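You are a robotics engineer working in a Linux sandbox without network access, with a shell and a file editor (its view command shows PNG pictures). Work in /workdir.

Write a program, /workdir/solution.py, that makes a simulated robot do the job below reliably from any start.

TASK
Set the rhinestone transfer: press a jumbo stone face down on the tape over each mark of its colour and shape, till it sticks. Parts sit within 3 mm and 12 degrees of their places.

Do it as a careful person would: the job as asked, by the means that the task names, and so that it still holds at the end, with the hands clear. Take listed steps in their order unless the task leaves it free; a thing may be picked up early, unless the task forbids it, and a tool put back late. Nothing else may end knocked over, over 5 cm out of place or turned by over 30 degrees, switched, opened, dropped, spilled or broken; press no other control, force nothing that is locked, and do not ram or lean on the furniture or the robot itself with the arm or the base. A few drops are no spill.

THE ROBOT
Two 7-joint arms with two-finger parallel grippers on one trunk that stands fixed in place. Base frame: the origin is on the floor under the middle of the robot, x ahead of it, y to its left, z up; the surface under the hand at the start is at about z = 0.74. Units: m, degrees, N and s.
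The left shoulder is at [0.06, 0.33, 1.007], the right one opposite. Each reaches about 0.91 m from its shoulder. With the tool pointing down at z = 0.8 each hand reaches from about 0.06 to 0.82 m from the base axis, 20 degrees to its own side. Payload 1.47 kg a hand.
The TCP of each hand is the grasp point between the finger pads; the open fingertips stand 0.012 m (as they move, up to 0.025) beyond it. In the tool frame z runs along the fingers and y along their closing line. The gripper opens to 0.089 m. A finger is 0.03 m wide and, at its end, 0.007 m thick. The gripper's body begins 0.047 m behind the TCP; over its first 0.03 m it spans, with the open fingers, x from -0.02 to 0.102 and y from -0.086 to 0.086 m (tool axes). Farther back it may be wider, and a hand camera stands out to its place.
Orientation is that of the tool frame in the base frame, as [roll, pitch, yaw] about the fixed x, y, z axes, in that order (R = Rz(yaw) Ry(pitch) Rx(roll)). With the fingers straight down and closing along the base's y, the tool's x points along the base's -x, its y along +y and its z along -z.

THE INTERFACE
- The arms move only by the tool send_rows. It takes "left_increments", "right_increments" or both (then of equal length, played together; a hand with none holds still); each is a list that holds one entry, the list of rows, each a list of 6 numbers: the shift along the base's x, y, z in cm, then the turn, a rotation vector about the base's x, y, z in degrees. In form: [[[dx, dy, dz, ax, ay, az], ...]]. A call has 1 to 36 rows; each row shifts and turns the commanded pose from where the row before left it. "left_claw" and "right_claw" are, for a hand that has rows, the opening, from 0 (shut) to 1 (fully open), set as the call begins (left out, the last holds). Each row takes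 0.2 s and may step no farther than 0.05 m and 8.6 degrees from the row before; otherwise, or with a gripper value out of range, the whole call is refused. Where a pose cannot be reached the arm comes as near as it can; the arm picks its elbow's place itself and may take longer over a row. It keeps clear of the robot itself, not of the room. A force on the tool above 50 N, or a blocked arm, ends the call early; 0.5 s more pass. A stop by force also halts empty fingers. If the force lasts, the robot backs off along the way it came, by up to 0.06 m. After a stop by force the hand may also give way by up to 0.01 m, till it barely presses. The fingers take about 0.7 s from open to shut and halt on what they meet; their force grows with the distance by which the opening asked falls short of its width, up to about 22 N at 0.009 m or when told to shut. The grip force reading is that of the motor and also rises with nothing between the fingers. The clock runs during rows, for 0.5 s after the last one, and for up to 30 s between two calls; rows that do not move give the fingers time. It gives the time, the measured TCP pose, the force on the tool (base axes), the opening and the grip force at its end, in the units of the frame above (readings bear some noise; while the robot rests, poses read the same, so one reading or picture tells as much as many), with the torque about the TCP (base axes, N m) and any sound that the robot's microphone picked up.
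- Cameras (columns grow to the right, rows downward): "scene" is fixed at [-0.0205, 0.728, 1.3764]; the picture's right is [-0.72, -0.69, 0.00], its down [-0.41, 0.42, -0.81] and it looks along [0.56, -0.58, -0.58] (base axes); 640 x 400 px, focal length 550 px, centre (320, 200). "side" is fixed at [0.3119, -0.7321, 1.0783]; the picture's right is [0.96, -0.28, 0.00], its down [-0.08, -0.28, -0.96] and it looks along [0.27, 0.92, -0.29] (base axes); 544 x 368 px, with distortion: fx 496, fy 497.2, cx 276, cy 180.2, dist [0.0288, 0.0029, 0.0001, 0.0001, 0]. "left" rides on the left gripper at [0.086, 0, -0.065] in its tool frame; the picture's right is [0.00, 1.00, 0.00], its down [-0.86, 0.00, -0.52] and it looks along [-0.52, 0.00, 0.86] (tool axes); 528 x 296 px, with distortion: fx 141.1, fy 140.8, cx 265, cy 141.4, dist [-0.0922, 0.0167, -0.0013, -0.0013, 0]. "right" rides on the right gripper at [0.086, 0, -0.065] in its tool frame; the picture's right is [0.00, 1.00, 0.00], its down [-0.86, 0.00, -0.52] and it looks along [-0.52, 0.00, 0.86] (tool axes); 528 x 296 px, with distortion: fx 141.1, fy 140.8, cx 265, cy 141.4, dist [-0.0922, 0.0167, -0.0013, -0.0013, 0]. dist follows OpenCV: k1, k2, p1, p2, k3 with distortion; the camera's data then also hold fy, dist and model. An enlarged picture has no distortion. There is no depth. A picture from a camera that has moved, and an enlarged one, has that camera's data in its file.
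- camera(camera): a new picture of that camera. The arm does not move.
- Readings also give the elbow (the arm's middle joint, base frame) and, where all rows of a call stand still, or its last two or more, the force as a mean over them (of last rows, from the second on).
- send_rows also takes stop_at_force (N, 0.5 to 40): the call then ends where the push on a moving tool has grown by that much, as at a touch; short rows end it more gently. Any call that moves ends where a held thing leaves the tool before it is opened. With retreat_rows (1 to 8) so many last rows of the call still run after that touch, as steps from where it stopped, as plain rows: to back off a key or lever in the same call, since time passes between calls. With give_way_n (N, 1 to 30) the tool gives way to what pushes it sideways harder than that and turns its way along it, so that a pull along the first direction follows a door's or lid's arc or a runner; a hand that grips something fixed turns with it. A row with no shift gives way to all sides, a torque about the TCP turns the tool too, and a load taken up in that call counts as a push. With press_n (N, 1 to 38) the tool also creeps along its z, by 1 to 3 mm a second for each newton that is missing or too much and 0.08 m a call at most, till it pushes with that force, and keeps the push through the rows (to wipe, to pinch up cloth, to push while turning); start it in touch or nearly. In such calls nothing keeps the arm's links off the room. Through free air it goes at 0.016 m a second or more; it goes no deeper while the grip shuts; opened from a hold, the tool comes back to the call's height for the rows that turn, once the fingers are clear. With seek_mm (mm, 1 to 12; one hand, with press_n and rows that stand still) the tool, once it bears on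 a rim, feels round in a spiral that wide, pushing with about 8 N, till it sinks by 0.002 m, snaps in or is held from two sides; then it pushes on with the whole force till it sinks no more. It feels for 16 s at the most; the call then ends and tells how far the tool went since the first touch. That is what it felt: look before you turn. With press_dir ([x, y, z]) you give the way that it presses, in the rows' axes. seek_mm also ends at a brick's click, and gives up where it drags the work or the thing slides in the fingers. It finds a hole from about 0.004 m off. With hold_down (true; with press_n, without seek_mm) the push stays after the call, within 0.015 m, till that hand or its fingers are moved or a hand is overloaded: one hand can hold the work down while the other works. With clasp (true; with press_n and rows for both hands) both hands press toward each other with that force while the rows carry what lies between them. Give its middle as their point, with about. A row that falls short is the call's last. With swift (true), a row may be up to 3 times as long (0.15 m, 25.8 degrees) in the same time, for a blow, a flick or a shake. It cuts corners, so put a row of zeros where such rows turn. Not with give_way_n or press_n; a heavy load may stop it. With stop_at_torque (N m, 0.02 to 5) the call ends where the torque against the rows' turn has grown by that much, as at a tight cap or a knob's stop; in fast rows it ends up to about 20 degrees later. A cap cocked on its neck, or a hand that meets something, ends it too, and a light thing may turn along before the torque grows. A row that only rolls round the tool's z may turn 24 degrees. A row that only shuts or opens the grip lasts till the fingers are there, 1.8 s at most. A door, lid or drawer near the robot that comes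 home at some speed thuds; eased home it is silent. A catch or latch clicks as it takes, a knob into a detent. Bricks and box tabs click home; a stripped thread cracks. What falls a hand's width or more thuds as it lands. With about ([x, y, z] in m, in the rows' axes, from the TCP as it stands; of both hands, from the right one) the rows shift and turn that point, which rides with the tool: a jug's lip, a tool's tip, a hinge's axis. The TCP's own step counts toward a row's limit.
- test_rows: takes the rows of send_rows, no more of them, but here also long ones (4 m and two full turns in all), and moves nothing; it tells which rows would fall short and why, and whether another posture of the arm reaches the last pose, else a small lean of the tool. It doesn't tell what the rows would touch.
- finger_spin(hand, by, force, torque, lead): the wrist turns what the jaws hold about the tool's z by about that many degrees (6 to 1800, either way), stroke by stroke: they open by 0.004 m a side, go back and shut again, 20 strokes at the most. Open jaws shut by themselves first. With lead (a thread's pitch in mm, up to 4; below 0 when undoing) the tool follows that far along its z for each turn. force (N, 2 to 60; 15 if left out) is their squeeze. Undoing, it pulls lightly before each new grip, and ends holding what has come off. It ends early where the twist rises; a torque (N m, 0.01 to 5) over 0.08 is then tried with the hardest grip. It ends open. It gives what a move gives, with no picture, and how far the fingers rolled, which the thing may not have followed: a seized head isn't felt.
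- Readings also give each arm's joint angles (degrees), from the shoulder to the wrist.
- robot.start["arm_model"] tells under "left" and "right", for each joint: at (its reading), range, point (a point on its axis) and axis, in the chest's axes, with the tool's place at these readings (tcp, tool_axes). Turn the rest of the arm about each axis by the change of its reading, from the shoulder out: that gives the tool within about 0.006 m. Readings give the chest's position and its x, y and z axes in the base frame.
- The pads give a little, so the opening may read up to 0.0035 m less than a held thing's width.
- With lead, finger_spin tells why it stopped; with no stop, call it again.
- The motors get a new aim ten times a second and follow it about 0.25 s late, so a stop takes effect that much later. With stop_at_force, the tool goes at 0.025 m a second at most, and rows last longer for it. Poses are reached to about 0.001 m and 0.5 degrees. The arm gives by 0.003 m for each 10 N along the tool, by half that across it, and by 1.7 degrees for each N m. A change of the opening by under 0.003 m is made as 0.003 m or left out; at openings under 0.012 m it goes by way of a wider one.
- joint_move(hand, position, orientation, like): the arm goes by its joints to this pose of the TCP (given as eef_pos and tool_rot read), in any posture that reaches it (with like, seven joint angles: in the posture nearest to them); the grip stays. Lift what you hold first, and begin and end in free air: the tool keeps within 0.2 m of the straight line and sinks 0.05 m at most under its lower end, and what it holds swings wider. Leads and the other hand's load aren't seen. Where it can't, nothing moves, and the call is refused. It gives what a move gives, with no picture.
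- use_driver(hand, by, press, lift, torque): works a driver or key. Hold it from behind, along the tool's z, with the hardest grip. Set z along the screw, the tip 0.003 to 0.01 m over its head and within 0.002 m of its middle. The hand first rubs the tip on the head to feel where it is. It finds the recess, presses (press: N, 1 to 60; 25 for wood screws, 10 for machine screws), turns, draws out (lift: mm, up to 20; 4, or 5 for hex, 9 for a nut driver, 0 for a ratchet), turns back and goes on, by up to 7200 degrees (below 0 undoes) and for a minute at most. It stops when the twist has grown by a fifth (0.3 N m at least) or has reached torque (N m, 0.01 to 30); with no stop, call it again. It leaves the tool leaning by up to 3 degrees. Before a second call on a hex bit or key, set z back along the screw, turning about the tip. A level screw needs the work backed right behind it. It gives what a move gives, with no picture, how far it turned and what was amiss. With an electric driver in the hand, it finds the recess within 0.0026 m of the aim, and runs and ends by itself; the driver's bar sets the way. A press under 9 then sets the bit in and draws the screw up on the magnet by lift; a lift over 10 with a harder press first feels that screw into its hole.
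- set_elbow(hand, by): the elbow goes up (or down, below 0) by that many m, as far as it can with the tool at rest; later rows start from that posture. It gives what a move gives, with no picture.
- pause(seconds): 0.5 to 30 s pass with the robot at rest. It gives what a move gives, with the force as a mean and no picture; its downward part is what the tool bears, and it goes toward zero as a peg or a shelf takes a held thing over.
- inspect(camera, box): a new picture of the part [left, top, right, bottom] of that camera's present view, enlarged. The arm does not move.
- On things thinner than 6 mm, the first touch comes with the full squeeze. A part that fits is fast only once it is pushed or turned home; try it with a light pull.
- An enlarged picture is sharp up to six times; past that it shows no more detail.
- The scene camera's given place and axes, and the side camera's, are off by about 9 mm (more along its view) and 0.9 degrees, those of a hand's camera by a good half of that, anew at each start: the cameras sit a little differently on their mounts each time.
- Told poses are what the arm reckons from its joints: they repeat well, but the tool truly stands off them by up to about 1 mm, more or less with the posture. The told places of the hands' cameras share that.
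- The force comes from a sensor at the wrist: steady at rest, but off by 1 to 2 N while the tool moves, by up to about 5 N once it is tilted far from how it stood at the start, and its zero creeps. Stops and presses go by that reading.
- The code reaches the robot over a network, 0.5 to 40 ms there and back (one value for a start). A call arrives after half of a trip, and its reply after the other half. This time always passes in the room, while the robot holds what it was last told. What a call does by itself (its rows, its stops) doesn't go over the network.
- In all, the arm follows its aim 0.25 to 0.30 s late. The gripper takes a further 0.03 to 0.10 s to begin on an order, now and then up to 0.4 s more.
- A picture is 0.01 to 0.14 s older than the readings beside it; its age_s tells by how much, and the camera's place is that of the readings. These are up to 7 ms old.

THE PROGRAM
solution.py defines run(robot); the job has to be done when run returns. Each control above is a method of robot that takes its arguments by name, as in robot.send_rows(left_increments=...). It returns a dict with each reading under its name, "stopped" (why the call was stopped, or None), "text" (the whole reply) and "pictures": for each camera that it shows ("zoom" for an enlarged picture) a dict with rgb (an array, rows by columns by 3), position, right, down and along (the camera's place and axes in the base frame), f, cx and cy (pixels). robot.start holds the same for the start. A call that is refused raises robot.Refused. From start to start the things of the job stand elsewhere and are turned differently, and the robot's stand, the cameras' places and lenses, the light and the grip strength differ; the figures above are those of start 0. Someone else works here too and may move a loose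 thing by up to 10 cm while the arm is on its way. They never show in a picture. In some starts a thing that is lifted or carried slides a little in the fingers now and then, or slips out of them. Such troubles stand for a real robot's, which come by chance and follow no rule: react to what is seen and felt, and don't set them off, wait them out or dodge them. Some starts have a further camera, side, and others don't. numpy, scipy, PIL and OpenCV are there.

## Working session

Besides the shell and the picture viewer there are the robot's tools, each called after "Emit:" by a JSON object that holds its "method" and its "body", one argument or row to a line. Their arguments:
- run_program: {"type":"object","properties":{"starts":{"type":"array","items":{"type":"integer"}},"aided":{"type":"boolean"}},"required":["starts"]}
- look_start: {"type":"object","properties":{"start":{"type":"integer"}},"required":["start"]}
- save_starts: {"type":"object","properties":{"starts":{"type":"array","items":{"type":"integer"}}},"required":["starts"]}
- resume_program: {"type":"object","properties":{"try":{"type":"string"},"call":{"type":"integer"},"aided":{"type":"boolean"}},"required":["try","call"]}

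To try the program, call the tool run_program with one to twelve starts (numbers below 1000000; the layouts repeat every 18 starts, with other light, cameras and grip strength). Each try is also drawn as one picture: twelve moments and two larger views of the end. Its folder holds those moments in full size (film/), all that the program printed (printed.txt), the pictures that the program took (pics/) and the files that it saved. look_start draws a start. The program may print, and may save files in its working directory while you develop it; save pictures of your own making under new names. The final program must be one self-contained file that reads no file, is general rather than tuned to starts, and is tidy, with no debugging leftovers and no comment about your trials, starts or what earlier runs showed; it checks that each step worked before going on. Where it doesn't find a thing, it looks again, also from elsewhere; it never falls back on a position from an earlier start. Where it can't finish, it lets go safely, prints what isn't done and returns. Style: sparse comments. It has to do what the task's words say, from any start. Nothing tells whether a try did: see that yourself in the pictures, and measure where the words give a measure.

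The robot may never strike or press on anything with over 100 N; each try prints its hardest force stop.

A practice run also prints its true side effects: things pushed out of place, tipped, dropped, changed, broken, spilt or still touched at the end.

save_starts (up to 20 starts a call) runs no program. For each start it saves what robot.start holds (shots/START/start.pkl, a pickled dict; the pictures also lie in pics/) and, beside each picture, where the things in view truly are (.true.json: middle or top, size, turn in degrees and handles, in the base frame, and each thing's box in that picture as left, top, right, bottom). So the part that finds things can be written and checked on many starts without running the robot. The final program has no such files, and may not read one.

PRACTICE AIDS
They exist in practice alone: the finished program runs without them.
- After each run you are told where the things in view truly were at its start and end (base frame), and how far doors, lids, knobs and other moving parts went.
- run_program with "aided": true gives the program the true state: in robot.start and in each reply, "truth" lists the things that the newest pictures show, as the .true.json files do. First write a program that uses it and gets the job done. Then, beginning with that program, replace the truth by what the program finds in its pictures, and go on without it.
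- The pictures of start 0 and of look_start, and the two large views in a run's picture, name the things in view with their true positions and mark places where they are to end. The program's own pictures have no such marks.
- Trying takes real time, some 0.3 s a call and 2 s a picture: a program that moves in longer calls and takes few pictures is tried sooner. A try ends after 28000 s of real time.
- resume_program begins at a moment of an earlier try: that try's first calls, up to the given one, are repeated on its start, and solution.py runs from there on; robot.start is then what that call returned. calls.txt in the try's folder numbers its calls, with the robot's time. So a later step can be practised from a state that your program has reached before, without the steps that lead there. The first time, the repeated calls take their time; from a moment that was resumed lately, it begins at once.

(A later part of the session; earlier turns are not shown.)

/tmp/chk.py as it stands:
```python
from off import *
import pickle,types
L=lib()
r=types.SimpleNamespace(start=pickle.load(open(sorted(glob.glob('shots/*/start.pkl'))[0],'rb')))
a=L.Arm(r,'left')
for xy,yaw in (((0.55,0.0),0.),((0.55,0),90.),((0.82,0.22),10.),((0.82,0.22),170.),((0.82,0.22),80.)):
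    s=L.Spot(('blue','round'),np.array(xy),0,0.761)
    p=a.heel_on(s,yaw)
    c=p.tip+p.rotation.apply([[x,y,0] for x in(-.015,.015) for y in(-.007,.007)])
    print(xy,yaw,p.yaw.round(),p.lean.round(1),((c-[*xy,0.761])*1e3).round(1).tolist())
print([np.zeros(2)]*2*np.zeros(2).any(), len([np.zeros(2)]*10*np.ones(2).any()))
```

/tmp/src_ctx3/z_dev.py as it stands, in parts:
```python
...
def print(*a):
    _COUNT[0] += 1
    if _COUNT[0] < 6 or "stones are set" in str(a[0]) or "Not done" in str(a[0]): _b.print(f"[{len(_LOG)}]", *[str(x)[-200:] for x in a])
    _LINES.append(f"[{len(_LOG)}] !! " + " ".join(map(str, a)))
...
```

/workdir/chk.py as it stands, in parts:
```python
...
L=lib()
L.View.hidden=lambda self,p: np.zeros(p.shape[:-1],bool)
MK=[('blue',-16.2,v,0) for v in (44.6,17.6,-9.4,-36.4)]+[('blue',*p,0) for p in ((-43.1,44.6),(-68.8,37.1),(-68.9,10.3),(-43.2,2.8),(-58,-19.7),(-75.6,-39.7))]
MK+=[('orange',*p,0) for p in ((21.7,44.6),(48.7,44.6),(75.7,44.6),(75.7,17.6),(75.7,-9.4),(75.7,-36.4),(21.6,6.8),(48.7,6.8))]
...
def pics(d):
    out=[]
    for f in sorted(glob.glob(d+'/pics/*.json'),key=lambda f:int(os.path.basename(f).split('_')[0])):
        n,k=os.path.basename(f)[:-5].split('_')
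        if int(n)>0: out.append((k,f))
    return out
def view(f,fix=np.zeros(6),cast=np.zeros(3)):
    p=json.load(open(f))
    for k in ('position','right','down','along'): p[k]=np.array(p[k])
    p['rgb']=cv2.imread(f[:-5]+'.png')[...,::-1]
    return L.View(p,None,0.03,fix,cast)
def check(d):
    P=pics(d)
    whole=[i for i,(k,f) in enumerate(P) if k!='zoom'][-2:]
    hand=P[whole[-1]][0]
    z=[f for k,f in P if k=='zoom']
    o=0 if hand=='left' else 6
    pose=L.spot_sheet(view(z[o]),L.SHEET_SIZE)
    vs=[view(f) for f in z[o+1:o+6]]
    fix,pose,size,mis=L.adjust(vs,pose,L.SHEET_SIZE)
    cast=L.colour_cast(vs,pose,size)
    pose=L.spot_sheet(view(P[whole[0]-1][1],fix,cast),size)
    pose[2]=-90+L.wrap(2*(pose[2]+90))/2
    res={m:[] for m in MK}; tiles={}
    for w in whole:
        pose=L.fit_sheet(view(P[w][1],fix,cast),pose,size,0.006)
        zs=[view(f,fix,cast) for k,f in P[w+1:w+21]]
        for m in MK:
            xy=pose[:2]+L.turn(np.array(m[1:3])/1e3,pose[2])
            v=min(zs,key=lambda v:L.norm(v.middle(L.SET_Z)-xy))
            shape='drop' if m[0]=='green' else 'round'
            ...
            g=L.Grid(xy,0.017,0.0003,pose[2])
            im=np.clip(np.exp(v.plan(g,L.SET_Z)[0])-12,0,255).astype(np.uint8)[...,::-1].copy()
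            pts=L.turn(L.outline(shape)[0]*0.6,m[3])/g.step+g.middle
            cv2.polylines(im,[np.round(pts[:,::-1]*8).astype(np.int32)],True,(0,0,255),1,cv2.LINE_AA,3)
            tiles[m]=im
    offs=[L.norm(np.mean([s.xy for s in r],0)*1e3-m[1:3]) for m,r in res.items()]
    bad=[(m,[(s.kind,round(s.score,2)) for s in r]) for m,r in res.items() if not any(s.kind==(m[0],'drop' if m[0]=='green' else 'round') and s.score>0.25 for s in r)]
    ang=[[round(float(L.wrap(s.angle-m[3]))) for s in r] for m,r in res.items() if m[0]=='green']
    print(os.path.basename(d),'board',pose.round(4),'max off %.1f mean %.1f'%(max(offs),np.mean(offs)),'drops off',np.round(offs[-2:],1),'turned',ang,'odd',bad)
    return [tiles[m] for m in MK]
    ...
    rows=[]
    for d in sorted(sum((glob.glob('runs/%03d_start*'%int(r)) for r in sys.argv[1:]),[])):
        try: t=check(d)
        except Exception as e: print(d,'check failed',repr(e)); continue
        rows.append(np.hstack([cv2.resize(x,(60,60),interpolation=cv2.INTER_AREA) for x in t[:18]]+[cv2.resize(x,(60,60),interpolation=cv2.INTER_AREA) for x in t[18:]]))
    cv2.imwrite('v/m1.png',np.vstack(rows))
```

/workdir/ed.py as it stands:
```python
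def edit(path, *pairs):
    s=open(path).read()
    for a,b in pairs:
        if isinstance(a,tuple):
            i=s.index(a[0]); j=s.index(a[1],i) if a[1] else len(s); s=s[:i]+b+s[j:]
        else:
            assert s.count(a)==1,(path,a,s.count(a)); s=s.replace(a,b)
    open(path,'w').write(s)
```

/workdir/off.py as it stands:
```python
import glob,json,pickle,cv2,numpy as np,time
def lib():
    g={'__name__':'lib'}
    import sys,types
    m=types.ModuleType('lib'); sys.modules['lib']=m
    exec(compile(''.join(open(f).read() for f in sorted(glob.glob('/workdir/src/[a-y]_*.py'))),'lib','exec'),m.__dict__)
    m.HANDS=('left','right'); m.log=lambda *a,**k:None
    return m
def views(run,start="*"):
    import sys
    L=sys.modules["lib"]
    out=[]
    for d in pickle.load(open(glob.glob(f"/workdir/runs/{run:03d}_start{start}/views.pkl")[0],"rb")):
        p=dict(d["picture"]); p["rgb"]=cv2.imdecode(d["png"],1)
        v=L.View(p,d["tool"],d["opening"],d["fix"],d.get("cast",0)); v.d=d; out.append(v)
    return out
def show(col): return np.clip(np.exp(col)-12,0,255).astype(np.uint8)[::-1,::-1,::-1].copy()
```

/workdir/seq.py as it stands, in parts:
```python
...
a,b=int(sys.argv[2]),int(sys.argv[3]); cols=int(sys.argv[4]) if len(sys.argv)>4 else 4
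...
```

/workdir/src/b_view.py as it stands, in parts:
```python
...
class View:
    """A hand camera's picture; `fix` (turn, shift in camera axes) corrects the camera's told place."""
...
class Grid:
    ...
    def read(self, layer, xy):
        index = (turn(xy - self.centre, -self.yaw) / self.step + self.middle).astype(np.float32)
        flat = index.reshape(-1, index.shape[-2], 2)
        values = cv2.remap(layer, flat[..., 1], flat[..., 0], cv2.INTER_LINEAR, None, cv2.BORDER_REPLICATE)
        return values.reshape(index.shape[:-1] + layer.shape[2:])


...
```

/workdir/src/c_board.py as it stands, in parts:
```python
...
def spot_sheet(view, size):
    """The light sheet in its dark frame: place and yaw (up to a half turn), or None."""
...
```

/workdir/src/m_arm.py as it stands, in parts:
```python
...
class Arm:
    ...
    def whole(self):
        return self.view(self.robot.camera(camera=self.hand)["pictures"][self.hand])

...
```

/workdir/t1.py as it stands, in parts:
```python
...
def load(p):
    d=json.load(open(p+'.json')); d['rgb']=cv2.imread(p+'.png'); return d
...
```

Emit:
{"method": "run_program", "body": {
  "starts": [1008,2017,3027,4036,5045,6054,7063,8072,9081,10090],
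  "aided": false
}}

```text
start 1008: the program ran to its end; ended at 1116 s after 893 calls; force stops 0; side effects: none; picture: runs/036_start1008/film.png
truly, at the start (base frame, m): pattern board middle [0.565, 0.085, 0.746], turned -90.0 degrees; jumbo orange stone middle [0.422, 0.043, 0.744], turned 66.0 degrees; jumbo orange stone middle [0.765, -0.195, 0.744], turned 132.0 degrees; jumbo orange stone middle [0.635, -0.086, 0.744], turned 88.0 degrees; jumbo orange stone middle [0.72, -0.077, 0.744], turned -96.0 degrees; jumbo orange stone middle [0.348, -0.196, 0.744], turned 41.0 degrees; jumbo orange stone middle [0.412, -0.084, 0.744], turned 87.0 degrees; jumbo orange stone middle [0.715, -0.157, 0.744], turned 136.0 degrees; jumbo orange stone middle [0.443, -0.176, 0.744], turned 71.0 degrees; jumbo blue stone middle [0.609, 0.391, 0.744], turned 7.0 degrees; jumbo blue stone middle [0.317, 0.233, 0.744], turned 140.0 degrees; jumbo blue stone middle [0.394, 0.163, 0.744], turned 104.0 degrees; jumbo blue stone middle [0.438, 0.342, 0.744], turned -88.0 degrees; jumbo blue stone middle [0.48, 0.488, 0.744], turned -2.0 degrees; jumbo blue stone middle [0.372, 0.301, 0.744], turned -106.0 degrees; jumbo blue stone middle [0.565, 0.289, 0.748], turned -15.0 degrees
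truly, at the end (base frame, m): pattern board middle [0.566, 0.085, 0.746], turned -90.0 degrees; jumbo orange stone middle [0.555, 0.009, 0.756], turned 73.0 degrees; jumbo orange stone middle [0.61, 0.062, 0.756], turned 124.0 degrees; jumbo orange stone middle [0.572, 0.036, 0.756], turned -10.0 degrees; jumbo orange stone middle [0.573, 0.063, 0.756], turned 171.0 degrees; jumbo orange stone middle [0.529, 0.009, 0.756], turned 35.0 degrees; jumbo orange stone middle [0.611, 0.009, 0.756], turned 79.0 degrees; jumbo orange stone middle [0.61, 0.035, 0.756], turned 57.0 degrees; jumbo orange stone middle [0.583, 0.009, 0.756], turned 71.0 degrees; jumbo blue stone middle [0.61, 0.128, 0.756], turned 50.0 degrees; jumbo blue stone middle [0.583, 0.101, 0.756], turned 138.0 degrees; jumbo blue stone middle [0.529, 0.101, 0.756], turned 112.0 degrees; jumbo blue stone middle [0.611, 0.101, 0.756], turned -108.0 degrees; jumbo blue stone middle [0.569, 0.129, 0.756], turned 42.0 degrees; jumbo blue stone middle [0.557, 0.101, 0.756], turned -119.0 degrees; jumbo blue stone middle [0.576, 0.154, 0.756], turned 40.0 degrees
All 20 stones are set.

start 2017: the program ran to its end; ended at 1094 s after 878 calls; force stops 0; side effects: none; picture: runs/036_start2017/film.png
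truly, at the start (base frame, m): pattern board middle [0.565, -0.065, 0.746], turned -90.0 degrees; jumbo orange stone middle [0.433, -0.046, 0.744], turned 57.0 degrees; jumbo orange stone middle [0.638, -0.215, 0.744], turned -51.0 degrees; jumbo orange stone middle [0.741, -0.221, 0.744], turned -74.0 degrees; jumbo orange stone middle [0.702, -0.41, 0.744], turned 150.0 degrees; jumbo orange stone middle [0.361, -0.204, 0.744], turned -78.0 degrees; jumbo orange stone middle [0.723, -0.181, 0.744], turned 80.0 degrees; jumbo orange stone middle [0.418, -0.269, 0.744], turned 94.0 degrees; jumbo orange stone middle [0.752, -0.348, 0.744], turned 135.0 degrees; jumbo blue stone middle [0.413, 0.114, 0.744], turned 81.0 degrees; jumbo blue stone middle [0.541, 0.345, 0.744], turned -154.0 degrees; jumbo blue stone middle [0.638, 0.308, 0.744], turned -108.0 degrees; jumbo blue stone middle [0.485, 0.331, 0.744], turned 136.0 degrees; jumbo blue stone middle [0.345, 0.141, 0.744], turned -13.0 degrees; jumbo blue stone middle [0.462, 0.156, 0.744], turned -129.0 degrees; jumbo blue stone middle [0.519, 0.263, 0.749], turned -150.0 degrees
truly, at the end (base frame, m): pattern board middle [0.566, -0.065, 0.746], turned -90.0 degrees; jumbo orange stone middle [0.584, -0.141, 0.756], turned 36.0 degrees; jumbo orange stone middle [0.611, -0.141, 0.756], turned -43.0 degrees; jumbo orange stone middle [0.572, -0.086, 0.756], turned -150.0 degrees; jumbo orange stone middle [0.572, -0.114, 0.756], turned 89.0 degrees; jumbo orange stone middle [0.556, -0.141, 0.756], turned -82.0 degrees; jumbo orange stone middle [0.61, -0.114, 0.756], turned -4.0 degrees; jumbo orange stone middle [0.53, -0.14, 0.756], turned 102.0 degrees; jumbo orange stone middle [0.609, -0.087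, 0.757], turned 90.0 degrees; jumbo blue stone middle [0.61, -0.049, 0.756], turned 98.0 degrees; jumbo blue stone middle [0.576, 0.005, 0.756], turned -97.0 degrees; jumbo blue stone middle [0.603, 0.005, 0.756], turned -124.0 degrees; jumbo blue stone middle [0.558, -0.049, 0.756], turned 116.0 degrees; jumbo blue stone middle [0.584, -0.05, 0.756], turned -13.0 degrees; jumbo blue stone middle [0.528, -0.049, 0.756], turned -136.0 degrees; jumbo blue stone middle [0.568, -0.022, 0.756], turned -74.0 degrees
All 20 stones are set.

start 3027: the program ran to its end; ended at 1096 s after 862 calls; force stops 0; side effects: none; picture: runs/036_start3027/film.png
truly, at the start (base frame, m): pattern board middle [0.565, -0.015, 0.746], turned -90.0 degrees; jumbo orange stone middle [0.429, 0.035, 0.744], turned -47.0 degrees; jumbo orange stone middle [0.73, -0.107, 0.744], turned -60.0 degrees; jumbo orange stone middle [0.34, -0.103, 0.744], turned 29.0 degrees; jumbo orange stone middle [0.395, -0.101, 0.744], turned 64.0 degrees; jumbo orange stone middle [0.644, -0.317, 0.744], turned 123.0 degrees; jumbo orange stone middle [0.734, -0.16, 0.744], turned -29.0 degrees; jumbo orange stone middle [0.586, -0.348, 0.744], turned -68.0 degrees; jumbo orange stone middle [0.721, -0.327, 0.744], turned -164.0 degrees; jumbo blue stone middle [0.656, 0.353, 0.744], turned 11.0 degrees; jumbo blue stone middle [0.834, 0.202, 0.744], turned 173.0 degrees; jumbo blue stone middle [0.458, 0.244, 0.744], turned -76.0 degrees; jumbo blue stone middle [0.369, 0.031, 0.744], turned -6.0 degrees; jumbo blue stone middle [0.699, -0.004, 0.744], turned 26.0 degrees; jumbo blue stone middle [0.534, 0.205, 0.748], turned 88.0 degrees; jumbo blue stone middle [0.737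, 0.043, 0.744], turned 100.0 degrees
truly, at the end (base frame, m): pattern board middle [0.566, -0.015, 0.746], turned -90.0 degrees; jumbo orange stone middle [0.556, -0.09, 0.756], turned -49.0 degrees; jumbo orange stone middle [0.61, -0.037, 0.756], turned -147.0 degrees; jumbo orange stone middle [0.583, -0.091, 0.756], turned 10.0 degrees; jumbo orange stone middle [0.529, -0.09, 0.756], turned 49.0 degrees; jumbo orange stone middle [0.572, -0.064, 0.756], turned 85.0 degrees; jumbo orange stone middle [0.572, -0.036, 0.756], turned -117.0 degrees; jumbo orange stone middle [0.61, -0.09, 0.756], turned -32.0 degrees; jumbo orange stone middle [0.61, -0.064, 0.756], turned 128.0 degrees; jumbo blue stone middle [0.576, 0.054, 0.756], turned 62.0 degrees; jumbo blue stone middle [0.526, 0.061, 0.756], turned -42.0 degrees; jumbo blue stone middle [0.584, 0.002, 0.756], turned -84.0 degrees; jumbo blue stone middle [0.53, 0.001, 0.756], turned 16.0 degrees; jumbo blue stone middle [0.602, 0.054, 0.756], turned 34.0 degrees; jumbo blue stone middle [0.568, 0.028, 0.756], turned 170.0 degrees; jumbo blue stone middle [0.546, 0.044, 0.756], turned 96.0 degrees
All 20 stones are set.

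start 4036: the program ran to its end; ended at 1110 s after 944 calls; force stops 0; side effects: none; picture: runs/036_start4036/film.png
truly, at the start (base frame, m): pattern board middle [0.565, -0.115, 0.746], turned -90.0 degrees; jumbo orange stone middle [0.736, -0.248, 0.744], turned -119.0 degrees; jumbo orange stone middle [0.699, -0.39, 0.744], turned 61.0 degrees; jumbo orange stone middle [0.727, -0.298, 0.744], turned 11.0 degrees; jumbo orange stone middle [0.564, -0.465, 0.744], turned 144.0 degrees; jumbo orange stone middle [0.53, -0.31, 0.748], turned 125.0 degrees; jumbo orange stone middle [0.621, -0.275, 0.744], turned 157.0 degrees; jumbo orange stone middle [0.339, -0.251, 0.744], turned 65.0 degrees; jumbo orange stone middle [0.429, -0.449, 0.744], turned -135.0 degrees; jumbo blue stone middle [0.541, 0.17, 0.748], turned -81.0 degrees; jumbo blue stone middle [0.423, 0.032, 0.744], turned -23.0 degrees; jumbo blue stone middle [0.732, -0.111, 0.744], turned 43.0 degrees; jumbo blue stone middle [0.728, -0.064, 0.744], turned 89.0 degrees; jumbo blue stone middle [0.796, 0.178, 0.744], turned 85.0 degrees; jumbo blue stone middle [0.523, 0.135, 0.748], turned -4.0 degrees; jumbo blue stone middle [0.395, 0.078, 0.744], turned -80.0 degrees
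truly, at the end (base frame, m): pattern board middle [0.566, -0.115, 0.746], turned -90.0 degrees; jumbo orange stone middle [0.61, -0.136, 0.756], turned 166.0 degrees; jumbo orange stone middle [0.61, -0.163, 0.756], turned -8.0 degrees; jumbo orange stone middle [0.572, -0.136, 0.756], turned -63.0 degrees; jumbo orange stone middle [0.529, -0.191, 0.756], turned -159.0 degrees; jumbo orange stone middle [0.555, -0.19, 0.756], turned 138.0 degrees; jumbo orange stone middle [0.571, -0.163, 0.756], turned 81.0 degrees; jumbo orange stone middle [0.611, -0.19, 0.756], turned 65.0 degrees; jumbo orange stone middle [0.584, -0.19, 0.756], turned -103.0 degrees; jumbo blue stone middle [0.568, -0.071, 0.756], turned 7.0 degrees; jumbo blue stone middle [0.61, -0.099, 0.756], turned -4.0 degrees; jumbo blue stone middle [0.61, -0.072, 0.756], turned -33.0 degrees; jumbo blue stone middle [0.546, -0.058, 0.756], turned 76.0 degrees; jumbo blue stone middle [0.526, -0.039, 0.756], turned 62.0 degrees; jumbo blue stone middle [0.529, -0.098, 0.756], turned -4.0 degrees; jumbo blue stone middle [0.582, -0.099, 0.756], turned -83.0 degrees
The blue round stone is 2.4 mm and 0 degrees off.
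All 20 stones are set.

start 5045: the program ran to its end; ended at 1071 s after 851 calls; force stops 0; side effects: none; picture: runs/036_start5045/film.png
truly, at the start (base frame, m): pattern board middle [0.565, -0.065, 0.746], turned -90.0 degrees; jumbo orange stone middle [0.698, -0.136, 0.744], turned -170.0 degrees; jumbo orange stone middle [0.41, -0.108, 0.744], turned -7.0 degrees; jumbo orange stone middle [0.592, -0.337, 0.748], turned -8.0 degrees; jumbo orange stone middle [0.405, 0.002, 0.744], turned -65.0 degrees; jumbo orange stone middle [0.716, -0.228, 0.744], turned -162.0 degrees; jumbo orange stone middle [0.669, -0.411, 0.744], turned 104.0 degrees; jumbo orange stone middle [0.425, -0.363, 0.744], turned 22.0 degrees; jumbo orange stone middle [0.348, -0.181, 0.744], turned 21.0 degrees; jumbo blue stone middle [0.317, 0.171, 0.744], turned -93.0 degrees; jumbo blue stone middle [0.436, 0.278, 0.744], turned 124.0 degrees; jumbo blue stone middle [0.532, 0.206, 0.748], turned -99.0 degrees; jumbo blue stone middle [0.708, -0.026, 0.744], turned -162.0 degrees; jumbo blue stone middle [0.494, 0.245, 0.744], turned 5.0 degrees; jumbo blue stone middle [0.354, 0.082, 0.744], turned 171.0 degrees; jumbo blue stone middle [0.729, -0.071, 0.744], turned 21.0 degrees
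truly, at the end (base frame, m): pattern board middle [0.566, -0.065, 0.746], turned -90.0 degrees; jumbo orange stone middle [0.61, -0.088, 0.756], turned 101.0 degrees; jumbo orange stone middle [0.583, -0.141, 0.756], turned -18.0 degrees; jumbo orange stone middle [0.572, -0.115, 0.756], turned -76.0 degrees; jumbo orange stone middle [0.611, -0.141, 0.756], turned -88.0 degrees; jumbo orange stone middle [0.572, -0.087, 0.756], turned 127.0 degrees; jumbo orange stone middle [0.61, -0.114, 0.756], turned 68.0 degrees; jumbo orange stone middle [0.529, -0.141, 0.756], turned 46.0 degrees; jumbo orange stone middle [0.556, -0.141, 0.756], turned 12.0 degrees; jumbo blue stone middle [0.61, -0.049, 0.756], turned -97.0 degrees; jumbo blue stone middle [0.584, -0.049, 0.756], turned 112.0 degrees; jumbo blue stone middle [0.569, -0.02, 0.756], turned -11.0 degrees; jumbo blue stone middle [0.611, -0.022, 0.756], turned 115.0 degrees; jumbo blue stone middle [0.529, -0.049, 0.756], turned -22.0 degrees; jumbo blue stone middle [0.556, -0.049, 0.756], turned -173.0 degrees; jumbo blue stone middle [0.546, -0.006, 0.756], turned 4.0 degrees
All 20 stones are set.

start 6054: the program ran to its end; ended at 1022 s after 836 calls; force stops 0; side effects: none; picture: runs/036_start6054/film.png
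truly, at the start (base frame, m): pattern board middle [0.565, 0.035, 0.746], turned -90.0 degrees; jumbo orange stone middle [0.704, -0.025, 0.744], turned 76.0 degrees; jumbo orange stone middle [0.731, -0.293, 0.744], turned -7.0 degrees; jumbo orange stone middle [0.363, -0.084, 0.744], turned -123.0 degrees; jumbo orange stone middle [0.701, 0.049, 0.744], turned -123.0 degrees; jumbo orange stone middle [0.727, -0.155, 0.744], turned -65.0 degrees; jumbo orange stone middle [0.463, -0.247, 0.744], turned -158.0 degrees; jumbo orange stone middle [0.381, -0.184, 0.744], turned -75.0 degrees; jumbo orange stone middle [0.652, -0.293, 0.744], turned 141.0 degrees; jumbo blue stone middle [0.565, 0.244, 0.748], turned -146.0 degrees; jumbo blue stone middle [0.571, 0.359, 0.744], turned -93.0 degrees; jumbo blue stone middle [0.791, 0.29, 0.744], turned 96.0 degrees; jumbo blue stone middle [0.415, 0.299, 0.744], turned -154.0 degrees; jumbo blue stone middle [0.42, -0.042, 0.744], turned 145.0 degrees; jumbo blue stone middle [0.838, 0.263, 0.744], turned -17.0 degrees; jumbo blue stone middle [0.517, 0.296, 0.749], turned 77.0 degrees
truly, at the end (base frame, m): pattern board middle [0.566, 0.035, 0.746], turned -90.0 degrees; jumbo orange stone middle [0.572, 0.012, 0.756], turned -5.0 degrees; jumbo orange stone middle [0.573, -0.015, 0.756], turned -78.0 degrees; jumbo orange stone middle [0.556, -0.041, 0.756], turned -144.0 degrees; jumbo orange stone middle [0.611, 0.014, 0.756], turned -31.0 degrees; jumbo orange stone middle [0.61, -0.014, 0.756], turned -151.0 degrees; jumbo orange stone middle [0.53, -0.041, 0.756], turned -148.0 degrees; jumbo orange stone middle [0.584, -0.041, 0.756], turned -71.0 degrees; jumbo orange stone middle [0.611, -0.041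, 0.756], turned 157.0 degrees; jumbo blue stone middle [0.575, 0.104, 0.756], turned -81.0 degrees; jumbo blue stone middle [0.569, 0.078, 0.756], turned -72.0 degrees; jumbo blue stone middle [0.545, 0.093, 0.756], turned 71.0 degrees; jumbo blue stone middle [0.555, 0.051, 0.756], turned -169.0 degrees; jumbo blue stone middle [0.603, 0.103, 0.756], turned 172.0 degrees; jumbo blue stone middle [0.526, 0.111, 0.756], turned 115.0 degrees; jumbo blue stone middle [0.611, 0.051, 0.756], turned 61.0 degrees
All 20 stones are set.

start 7063: the program ran to its end; ended at 1070 s after 852 calls; force stops 0; side effects: none; picture: runs/036_start7063/film.png
truly, at the start (base frame, m): pattern board middle [0.489, -0.032, 0.746], turned -2.0 degrees; jumbo orange stone middle [0.727, -0.128, 0.744], turned -176.0 degrees; jumbo orange stone middle [0.476, -0.161, 0.744], turned 91.0 degrees; jumbo orange stone middle [0.726, -0.358, 0.744], turned -175.0 degrees; jumbo orange stone middle [0.363, -0.189, 0.744], turned -170.0 degrees; jumbo orange stone middle [0.646, -0.138, 0.744], turned -52.0 degrees; jumbo orange stone middle [0.626, -0.28, 0.748], turned -48.0 degrees; jumbo orange stone middle [0.63, -0.184, 0.744], turned 139.0 degrees; jumbo orange stone middle [0.716, -0.267, 0.744], turned 2.0 degrees; jumbo blue stone middle [0.401, 0.102, 0.744], turned -111.0 degrees; jumbo blue stone middle [0.589, 0.365, 0.744], turned -173.0 degrees; jumbo blue stone middle [0.522, 0.405, 0.744], turned -84.0 degrees; jumbo blue stone middle [0.339, 0.129, 0.744], turned 152.0 degrees; jumbo blue stone middle [0.664, 0.02, 0.744], turned 82.0 degrees; jumbo blue stone middle [0.527, 0.203, 0.748], turned 83.0 degrees; jumbo blue stone middle [0.728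, -0.078, 0.744], turned -109.0 degrees
truly, at the end (base frame, m): pattern board middle [0.489, -0.032, 0.746], turned -2.0 degrees; jumbo orange stone middle [0.511, -0.025, 0.756], turned -170.0 degrees; jumbo orange stone middle [0.564, -0.071, 0.756], turned -1.0 degrees; jumbo orange stone middle [0.512, 0.013, 0.756], turned -147.0 degrees; jumbo orange stone middle [0.564, -0.044, 0.756], turned -165.0 degrees; jumbo orange stone middle [0.538, -0.026, 0.756], turned -53.0 degrees; jumbo orange stone middle [0.565, -0.016, 0.756], turned -128.0 degrees; jumbo orange stone middle [0.566, 0.01, 0.756], turned 54.0 degrees; jumbo orange stone middle [0.539, 0.012, 0.756], turned 5.0 degrees; jumbo blue stone middle [0.472, -0.067, 0.756], turned -8.0 degrees; jumbo blue stone middle [0.421, -0.019, 0.756], turned 144.0 degrees; jumbo blue stone middle [0.475, 0.015, 0.756], turned -24.0 degrees; jumbo blue stone middle [0.473, -0.04, 0.756], turned -108.0 degrees; jumbo blue stone middle [0.421, 0.008, 0.756], turned 177.0 degrees; jumbo blue stone middle [0.445, -0.027, 0.756], turned 75.0 degrees; jumbo blue stone middle [0.43, -0.05, 0.756], turned 144.0 degrees
All 20 stones are set.

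start 8072: the program ran to its end; ended at 1033 s after 831 calls; force stops 0; side effects: none; picture: runs/036_start8072/film.png
truly, at the start (base frame, m): pattern board middle [0.565, 0.035, 0.746], turned -90.0 degrees; jumbo orange stone middle [0.706, -0.018, 0.744], turned -59.0 degrees; jumbo orange stone middle [0.631, -0.306, 0.744], turned -155.0 degrees; jumbo orange stone middle [0.716, -0.154, 0.744], turned 11.0 degrees; jumbo orange stone middle [0.4, -0.12, 0.744], turned -12.0 degrees; jumbo orange stone middle [0.451, -0.169, 0.744], turned 12.0 degrees; jumbo orange stone middle [0.395, -0.044, 0.744], turned -120.0 degrees; jumbo orange stone middle [0.369, -0.211, 0.744], turned 20.0 degrees; jumbo orange stone middle [0.537, -0.14, 0.748], turned -58.0 degrees; jumbo blue stone middle [0.302, 0.125, 0.744], turned -74.0 degrees; jumbo blue stone middle [0.46, 0.383, 0.744], turned 67.0 degrees; jumbo blue stone middle [0.686, 0.328, 0.744], turned 179.0 degrees; jumbo blue stone middle [0.361, 0.189, 0.744], turned 108.0 degrees; jumbo blue stone middle [0.573, 0.185, 0.744], turned -153.0 degrees; jumbo blue stone middle [0.435, 0.142, 0.744], turned -70.0 degrees; jumbo blue stone middle [0.36, 0.141, 0.744], turned 127.0 degrees
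truly, at the end (base frame, m): pattern board middle [0.566, 0.035, 0.746], turned -90.0 degrees; jumbo orange stone middle [0.61, 0.013, 0.756], turned -155.0 degrees; jumbo orange stone middle [0.61, -0.014, 0.756], turned 170.0 degrees; jumbo orange stone middle [0.572, 0.014, 0.756], turned -74.0 degrees; jumbo orange stone middle [0.611, -0.041, 0.756], turned -23.0 degrees; jumbo orange stone middle [0.556, -0.041, 0.756], turned 13.0 degrees; jumbo orange stone middle [0.529, -0.041, 0.756], turned -140.0 degrees; jumbo orange stone middle [0.583, -0.041, 0.756], turned 22.0 degrees; jumbo orange stone middle [0.573, -0.014, 0.756], turned -145.0 degrees; jumbo blue stone middle [0.583, 0.05, 0.756], turned -127.0 degrees; jumbo blue stone middle [0.61, 0.052, 0.756], turned 38.0 degrees; jumbo blue stone middle [0.545, 0.093, 0.756], turned 151.0 degrees; jumbo blue stone middle [0.555, 0.051, 0.756], turned 112.0 degrees; jumbo blue stone middle [0.61, 0.078, 0.756], turned -160.0 degrees; jumbo blue stone middle [0.568, 0.078, 0.756], turned 27.0 degrees; jumbo blue stone middle [0.529, 0.051, 0.756], turned 140.0 degrees
All 20 stones are set.

start 9081: the program ran to its end; ended at 1062 s after 850 calls; force stops 0; side effects: none; picture: runs/036_start9081/film.png
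truly, at the start (base frame, m): pattern board middle [0.587, -0.064, 0.746], turned -91.0 degrees; jumbo orange stone middle [0.422, -0.094, 0.744], turned -60.0 degrees; jumbo orange stone middle [0.463, -0.343, 0.744], turned 123.0 degrees; jumbo orange stone middle [0.392, -0.376, 0.744], turned -49.0 degrees; jumbo orange stone middle [0.38, -0.112, 0.744], turned -80.0 degrees; jumbo orange stone middle [0.723, -0.071, 0.744], turned -81.0 degrees; jumbo orange stone middle [0.398, -0.198, 0.744], turned -86.0 degrees; jumbo orange stone middle [0.548, -0.263, 0.748], turned 144.0 degrees; jumbo orange stone middle [0.352, -0.192, 0.744], turned -135.0 degrees; jumbo blue stone middle [0.52, 0.288, 0.744], turned 148.0 degrees; jumbo blue stone middle [0.494, 0.244, 0.744], turned 62.0 degrees; jumbo blue stone middle [0.599, 0.318, 0.744], turned -121.0 degrees; jumbo blue stone middle [0.346, 0.225, 0.744], turned 119.0 degrees; jumbo blue stone middle [0.593, 0.22, 0.749], turned 57.0 degrees; jumbo blue stone middle [0.413, 0.268, 0.744], turned 121.0 degrees; jumbo blue stone middle [0.452, 0.082, 0.744], turned 34.0 degrees
truly, at the end (base frame, m): pattern board middle [0.588, -0.064, 0.746], turned -90.0 degrees; jumbo orange stone middle [0.632, -0.115, 0.756], turned -170.0 degrees; jumbo orange stone middle [0.594, -0.113, 0.756], turned 52.0 degrees; jumbo orange stone middle [0.606, -0.141, 0.756], turned -21.0 degrees; jumbo orange stone middle [0.552, -0.14, 0.756], turned -99.0 degrees; jumbo orange stone middle [0.633, -0.087, 0.756], turned -172.0 degrees; jumbo orange stone middle [0.631, -0.14, 0.756], turned -89.0 degrees; jumbo orange stone middle [0.594, -0.086, 0.756], turned 59.0 degrees; jumbo orange stone middle [0.577, -0.14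, 0.756], turned -145.0 degrees; jumbo blue stone middle [0.551, -0.048, 0.756], turned -121.0 degrees; jumbo blue stone middle [0.578, -0.047, 0.756], turned 30.0 degrees; jumbo blue stone middle [0.599, 0.005, 0.756], turned -69.0 degrees; jumbo blue stone middle [0.632, -0.049, 0.756], turned 105.0 degrees; jumbo blue stone middle [0.626, 0.004, 0.756], turned 40.0 degrees; jumbo blue stone middle [0.605, -0.048, 0.756], turned 113.0 degrees; jumbo blue stone middle [0.591, -0.021, 0.756], turned 134.0 degrees
All 20 stones are set.

start 10090: the program ran to its end; ended at 1136 s after 915 calls; force stops 0; side effects: none; picture: runs/036_start10090/film.png
truly, at the start (base frame, m): pattern board middle [0.565, -0.015, 0.746], turned -90.0 degrees; jumbo orange stone middle [0.638, -0.323, 0.744], turned 33.0 degrees; jumbo orange stone middle [0.567, -0.345, 0.744], turned 80.0 degrees; jumbo orange stone middle [0.412, -0.114, 0.744], turned -143.0 degrees; jumbo orange stone middle [0.745, -0.268, 0.744], turned 79.0 degrees; jumbo orange stone middle [0.401, -0.169, 0.744], turned -47.0 degrees; jumbo orange stone middle [0.728, -0.162, 0.744], turned -143.0 degrees; jumbo orange stone middle [0.458, -0.256, 0.744], turned 99.0 degrees; jumbo orange stone middle [0.426, -0.387, 0.744], turned 164.0 degrees; jumbo blue stone middle [0.556, 0.283, 0.748], turned -105.0 degrees; jumbo blue stone middle [0.426, 0.218, 0.744], turned -87.0 degrees; jumbo blue stone middle [0.735, -0.08, 0.744], turned 13.0 degrees; jumbo blue stone middle [0.581, 0.138, 0.744], turned 88.0 degrees; jumbo blue stone middle [0.714, 0.0, 0.744], turned 58.0 degrees; jumbo blue stone middle [0.615, 0.312, 0.744], turned -47.0 degrees; jumbo blue stone middle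 [0.404, 0.301, 0.744], turned 22.0 degrees
truly, at the end (base frame, m): pattern board middle [0.565, -0.015, 0.746], turned -90.0 degrees; jumbo orange stone middle [0.572, -0.064, 0.756], turned -18.0 degrees; jumbo orange stone middle [0.609, -0.063, 0.756], turned -136.0 degrees; jumbo orange stone middle [0.529, -0.09, 0.756], turned -150.0 degrees; jumbo orange stone middle [0.572, -0.036, 0.756], turned 4.0 degrees; jumbo orange stone middle [0.583, -0.09, 0.756], turned -56.0 degrees; jumbo orange stone middle [0.61, -0.036, 0.756], turned 129.0 degrees; jumbo orange stone middle [0.556, -0.09, 0.756], turned 106.0 degrees; jumbo orange stone middle [0.61, -0.091, 0.756], turned -169.0 degrees; jumbo blue stone middle [0.529, 0.002, 0.756], turned -117.0 degrees; jumbo blue stone middle [0.61, 0.001, 0.757], turned -111.0 degrees; jumbo blue stone middle [0.546, 0.043, 0.756], turned -3.0 degrees; jumbo blue stone middle [0.568, 0.029, 0.756], turned 148.0 degrees; jumbo blue stone middle [0.611, 0.028, 0.757], turned 154.0 degrees; jumbo blue stone middle [0.576, 0.053, 0.756], turned 11.0 degrees; jumbo blue stone middle [0.583, 0.002, 0.756], turned -3.0 degrees
A step failed: the left arm did not get to [0.862 0.156 0.83 ].
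While recovering, the left arm did not get to [0.86 0.15 0.84].
A step failed: the green drop stone is not where it was.
All 20 stones are set.
```

```bash
cd /workdir && sed -i "s/'board',pose.round(4),//" chk.py && python chk.py 36; for d in runs/036_start*; do echo -n "$d "; python seq.py $d | sed 's/^\[1-[0-9]* [^]]*\]//'; done
```

```text
036_start1008 max off 1.3 mean 0.7 drops off [0.6 1.3] turned [[-2, -2], [2, 2]] odd []
036_start10090 max off 1.4 mean 0.6 drops off [0.8 0.5] turned [[-2, -2], [0, 0]] odd []
runs/036_start2017 check failed TypeError("'NoneType' object is not subscriptable")
036_start3027 max off 1.4 mean 0.6 drops off [0.9 0.6] turned [[-1, -2], [0, 0]] odd []
runs/036_start4036 check failed TypeError("'NoneType' object is not subscriptable")
036_start5045 max off 1.8 mean 0.8 drops off [1.2 1.2] turned [[0, 0], [0, 0]] odd []
036_start6054 max off 1.5 mean 0.7 drops off [0.3 1.5] turned [[-2, -2], [-1, -1]] odd []
036_start7063 max off 1.4 mean 0.6 drops off [0.1 0.4] turned [[-1, -1], [0, 0]] odd []
036_start8072 max off 1.3 mean 0.6 drops off [0.5 0.6] turned [[0, 0], [0, 0]] odd []
036_start9081 max off 1.7 mean 0.7 drops off [0.8 0.9] turned [[2, 2], [-1, -1]] odd []
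runs/036_start1008 .....[197-223 sisisis7cis10ci]...[299-314 sisisis10]..[365-366 sJ].....[492-518 sisisis5cis12ci].[544-545 sJ].[571-631 si4si4si4si4ssi4si4si4si4sisisissis11].[657-893 sJsisci20sci20s142isci20sci20ss]
runs/036_start10090 ...[148-174 sisisis7cis10ci]...[251-278 sisisis5cis12cis].[304-320 ssisisis10].[346-375 sJsisisis5ciscis10ci].......[552-654 sJsisissis5cis10cis4isisissi4si4si4si4ssi4si4si4si4sissisisisis12J].[680-915 ssisci20sci20s142isci20sci20ss]
runs/036_start2017 .[110-137 sisisis5cis13ci].[164-247 sisisis5cis13cisisisis5cis13cisisisis5cis13ci].[273-273 s].[299-389 ssisisis11isisis5cis13cisisisis11isisis5cis13cisJ].........[615-616 sJ].[642-878 sJsisci20sci20s142isci20sci20ss]
runs/036_start3027 .......[248-248 s].[274-290 ssisisis10].[316-331 sisisis10]..[382-383 sJ]........[585-602 sJsisisis10].[628-862 ssisci20sci20s141isci20sci20ss]
runs/036_start4036 ...[228-254 sisisis7cis10ci]...[330-330 s]...[407-423 ssisisis10].[449-449 s]..[500-526 sisisis7cis10ci].....[652-653 sJ].[679-680 sJ].[707-944 ssisci20sci20s143isci20sci20ssJ]
runs/036_start5045 .......[249-249 s]..[300-318 ssisisisis10].[344-345 sJ]........[546-546 s].[572-587 sisisis10].[614-851 sJsisci20sci20s142isci20sci20ssJ]
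runs/036_start6054 ...[148-174 sisisis7cis10ci].[200-227 sisisis7cis11ci]..[278-322 sisisis5cis14cisisisis10].[348-349 sJ].......[526-527 sJ]...[603-836 sisci20sci20s141isci20sci20ss]
runs/036_start7063 ........[273-273 s].[299-316 sJsisisis10].[342-342 s]..[393-419 sisisis7cis10ci].....[547-547 s].[573-590 sisissis11].[616-852 ssisci20sci20s143isci20sci20ss]
runs/036_start8072 .........[297-312 sisisis10].[338-338 s]....[439-465 sisisis7cis10ci]...[541-541 s].[568-831 sisisis5cis12cissJsisci20sci20s141isci20sci20ss]
runs/036_start9081 ..[123-150 sisisis5ciscis10ci]...[226-252 sisisis7cis10ci]..[303-346 sisisis11isisis5cis12cis]........[547-547 s].[573-590 sisissis11].[616-850 ssisci20sci20s141isci20sci20ss]
```

View /workdir/v/m1.png

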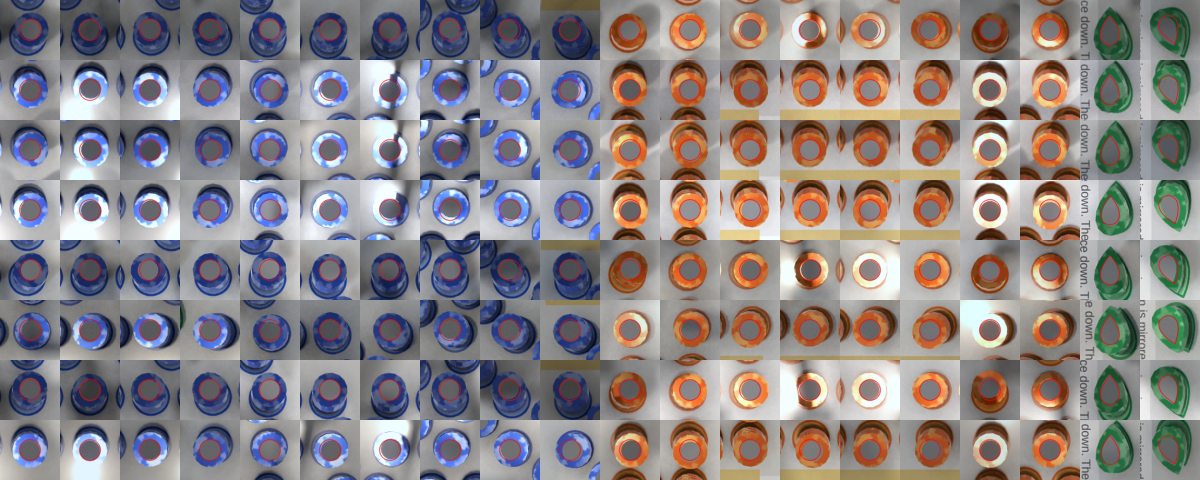

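```bash
cd /workdir && python - <<'E'
from ed import edit
s=open('chk.py').read()
s=s.replace("""    o=0 if hand=='left' else 6
    pose=L.spot_sheet(view(z[o]),L.SHEET_SIZE)
    vs=[view(f) for f in z[o+1:o+6]]
""","""    zs=[json.load(open(f))['position'][2] for f in z[:30]]
    cal=[i for i in range(len(zs)-5) if zs[i]>1.06 and all(h<1.06 for h in zs[i+1:i+6])]
    o=cal[0 if hand=='left' else 1]
    vs=[view(f) for f in z[o+1:o+6]]
    pose=next(p for p in (L.spot_sheet(v,L.SHEET_SIZE) for v in [view(z[o])]+vs) if p is not None)
""")
s=s.replace("""    pose=L.spot_sheet(view(P[whole[0]-1][1],fix,cast),size)
""","""    pose=next(p for p in (L.spot_sheet(view(P[i][1],fix,cast),size) for i in (whole[0]-1,*whole)) if p is not None)
""")
s=s.replace("""sorted(sum((glob.glob('runs/%03d_start*'%int(r)) for r in sys.argv[1:]),[]))""","""sorted(sum((glob.glob('runs/%03d_start%s'%(int(r.split(',')[0]),(r+',*').split(',')[1])) for r in sys.argv[1:]),[]))""")
s=s.replace("except Exception as e: print(d,'check failed',repr(e)); continue","except Exception as e:\n            import traceback; traceback.print_exc(); continue")
open('chk.py','w').write(s)
E
python chk.py 36,2017 36,4036
```

```text
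Traceback (most recent call last):
  File "/workdir/chk.py", line 57, in <module>
    try: t=check(d)
           ~~~~~^^^
  File "/workdir/chk.py", line 39, in check
    xy=pose[:2]+L.turn(np.array(m[1:3])/1e3,pose[2])
       ~~~~^^^^
TypeError: 'NoneType' object is not subscriptable
Traceback (most recent call last):
  File "/workdir/chk.py", line 57, in <module>
    try: t=check(d)
           ~~~~~^^^
  File "/workdir/chk.py", line 39, in check
    xy=pose[:2]+L.turn(np.array(m[1:3])/1e3,pose[2])
       ~~~~^^^^
TypeError: 'NoneType' object is not subscriptable
Traceback (most recent call last):
  File "/workdir/chk.py", line 61, in <module>
    cv2.imwrite('v/m1.png',np.vstack(rows))
                           ~~~~~~~~~^^^^^^
ValueError: need at least one array to concatenate
```

```bash
cd /workdir && python - <<'E'
s=open('chk.py').read()
s=s.replace("L.View.hidden=lambda self,p: np.zeros(p.shape[:-1],bool)\n","M=L.Rotation.from_matrix(np.array([[0,1,0],[-.856,0,-.517],[-.517,0,.856]]).T).as_matrix()\n")
s=s.replace("    return L.View(p,None,0.03,fix,cast)","    R=np.array([p['right'],p['down'],p['along']]).T@M.T\n    return L.View(p,(p['position']-R@[0.086,0,-0.065],R),0.0887,fix,cast)")
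open('chk.py','w').write(s)
E
python chk.py 36,2017 36,4036
```

```text
Traceback (most recent call last):
  File "/workdir/chk.py", line 58, in <module>
    try: t=check(d)
           ~~~~~^^^
  File "/workdir/chk.py", line 40, in check
    xy=pose[:2]+L.turn(np.array(m[1:3])/1e3,pose[2])
       ~~~~^^^^
TypeError: 'NoneType' object is not subscriptable
Traceback (most recent call last):
  File "/workdir/chk.py", line 58, in <module>
    try: t=check(d)
           ~~~~~^^^
  File "/workdir/chk.py", line 40, in check
    xy=pose[:2]+L.turn(np.array(m[1:3])/1e3,pose[2])
       ~~~~^^^^
TypeError: 'NoneType' object is not subscriptable
Traceback (most recent call last):
  File "/workdir/chk.py", line 62, in <module>
    cv2.imwrite('v/m1.png',np.vstack(rows))
                           ~~~~~~~~~^^^^^^
ValueError: need at least one array to concatenate
```

```bash
cd /workdir && sed -n 570,592p runs/036_start10090/calls.txt | tr '\n' ';'; cp v/m1.png v/m2.png; python seq.py runs/036_start10090 577 586 4 260; python - <<'E'
import cv2,numpy as np
a=cv2.imread('/workdir/v/m1.png')[:160]; b=cv2.imread('/workdir/v/m2.png')
W=max(a.shape[1],b.shape[1]); pad=lambda x:np.pad(x,((0,0),(0,W-x.shape[1]),(0,0)))
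cv2.imwrite('/workdir/v/m1.png',np.vstack([pad(b),pad(a)]))
E
```

```text
570 766.4 s send_rows;571 767.7 s send_rows;572 768.9 s send_rows;573 771.7 s send_rows;574 772.7 s send_rows;575 774.4 s send_rows;576 775.4 s send_rows;577 776.5 s send_rows;578 776.5 s camera;579 776.6 s inspect;580 783.0 s send_rows;581 784.7 s send_rows;582 785.7 s send_rows;583 786.8 s send_rows;584 786.9 s inspect;585 788.9 s send_rows;586 788.9 s inspect;587 790.3 s send_rows;588 790.3 s inspect;589 791.3 s send_rows;590 796.3 s send_rows;591 796.3 s inspect;592 796.3 s inspect;
```

View /workdir/v/m1.png

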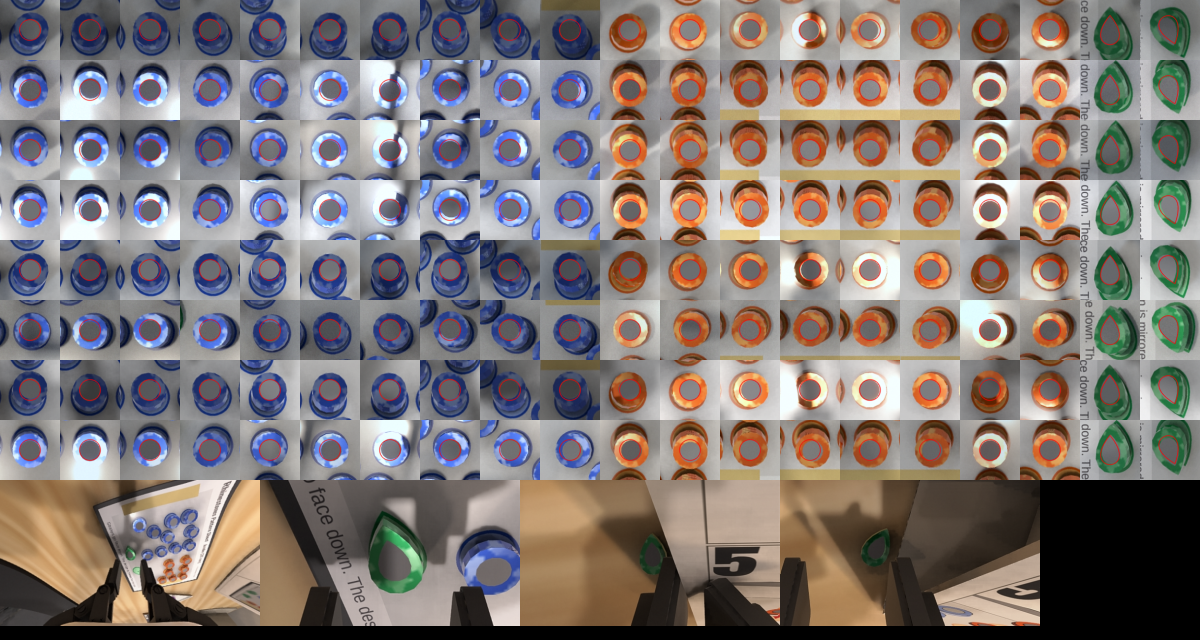

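```bash
cd /workdir && python - <<'E'
import json,cv2,numpy as np
from chk import *
for d in ('runs/036_start2017','runs/036_start4036'):
    P=pics(d); whole=[i for i,(k,f) in enumerate(P) if k!='zoom'][-4:]
    print([(i,P[i][0]) for i in whole],len(P),[round(json.load(open(f))['position'][2],2) for k,f in P[:16]])
    for i in (whole[2]-1,whole[2],whole[3]): print(L.spot_sheet(view(P[i][1]),L.SHEET_SIZE))
d='runs/036_start10090'
C=[l.split() for l in open(d+'/calls.txt')]; shots=[int(c[0]) for c in C if len(c)>3 and c[3] in('inspect','camera')]
P=pics(d); T=[]
for n,(k,f) in zip(shots,P):
    if n in (584,586,588) or 630<n<645:
        v=view(f); o,R=v.tool; print(n,(o+R[:,2]*0.025).round(3),R[:,2].round(2))
        im=cv2.imread(f[:-5]+'.png'); T.append(cv2.resize(im,(400,225)))
while len(T)%3: T.append(T[0]*0)
cv2.imwrite('v/m1.png',np.vstack([np.hstack(T[i:i+3]) for i in range(0,len(T),3)]))
E
```

```text
[(198, 'right'), (219, 'right'), (241, 'right'), (262, 'right')] 283 [1.09, 1.01, 1.01, 1.01, 0.89, 0.89, 1.09, 1.01, 1.01, 1.01, 0.89, 0.89, 1.09, 1.01, 1.01, 1.01]
[ 5.66611986e-01 -6.82315022e-02  9.05048176e+01]
[ 5.66679818e-01 -6.78165938e-02  9.04075483e+01]
[ 5.61266932e-01 -6.56490675e-02  9.03562991e+01]
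[(247, 'right'), (268, 'right'), (290, 'right'), (311, 'right')] 332 [1.09, 1.01, 1.01, 1.01, 0.89, 0.89, 1.09, 1.01, 1.01, 1.01, 0.89, 0.89, 1.09, 1.01, 1.01, 1.01]
[ 0.56467404 -0.12359438 90.17482902]
[ 0.56270692 -0.12240782 89.83751208]
None
584 [0.862 0.156 0.831] [ 0.43 -0.09 -0.9 ]
586 [0.875 0.236 0.827] [ 0.43 -0.05 -0.9 ]
588 [0.834 0.202 0.828] [ 0.3  -0.05 -0.95]
632 [ 0.545 -0.016  1.   ] [ 0. -0. -1.]
635 [0.882 0.258 0.83 ] [ 0.45 -0.04 -0.89]
637 [0.87  0.178 0.829] [ 0.44 -0.09 -0.89]
639 [0.842 0.223 0.829] [ 0.32 -0.05 -0.94]
641 [0.876 0.219 0.784] [ 0.43 -0.22 -0.87]
```

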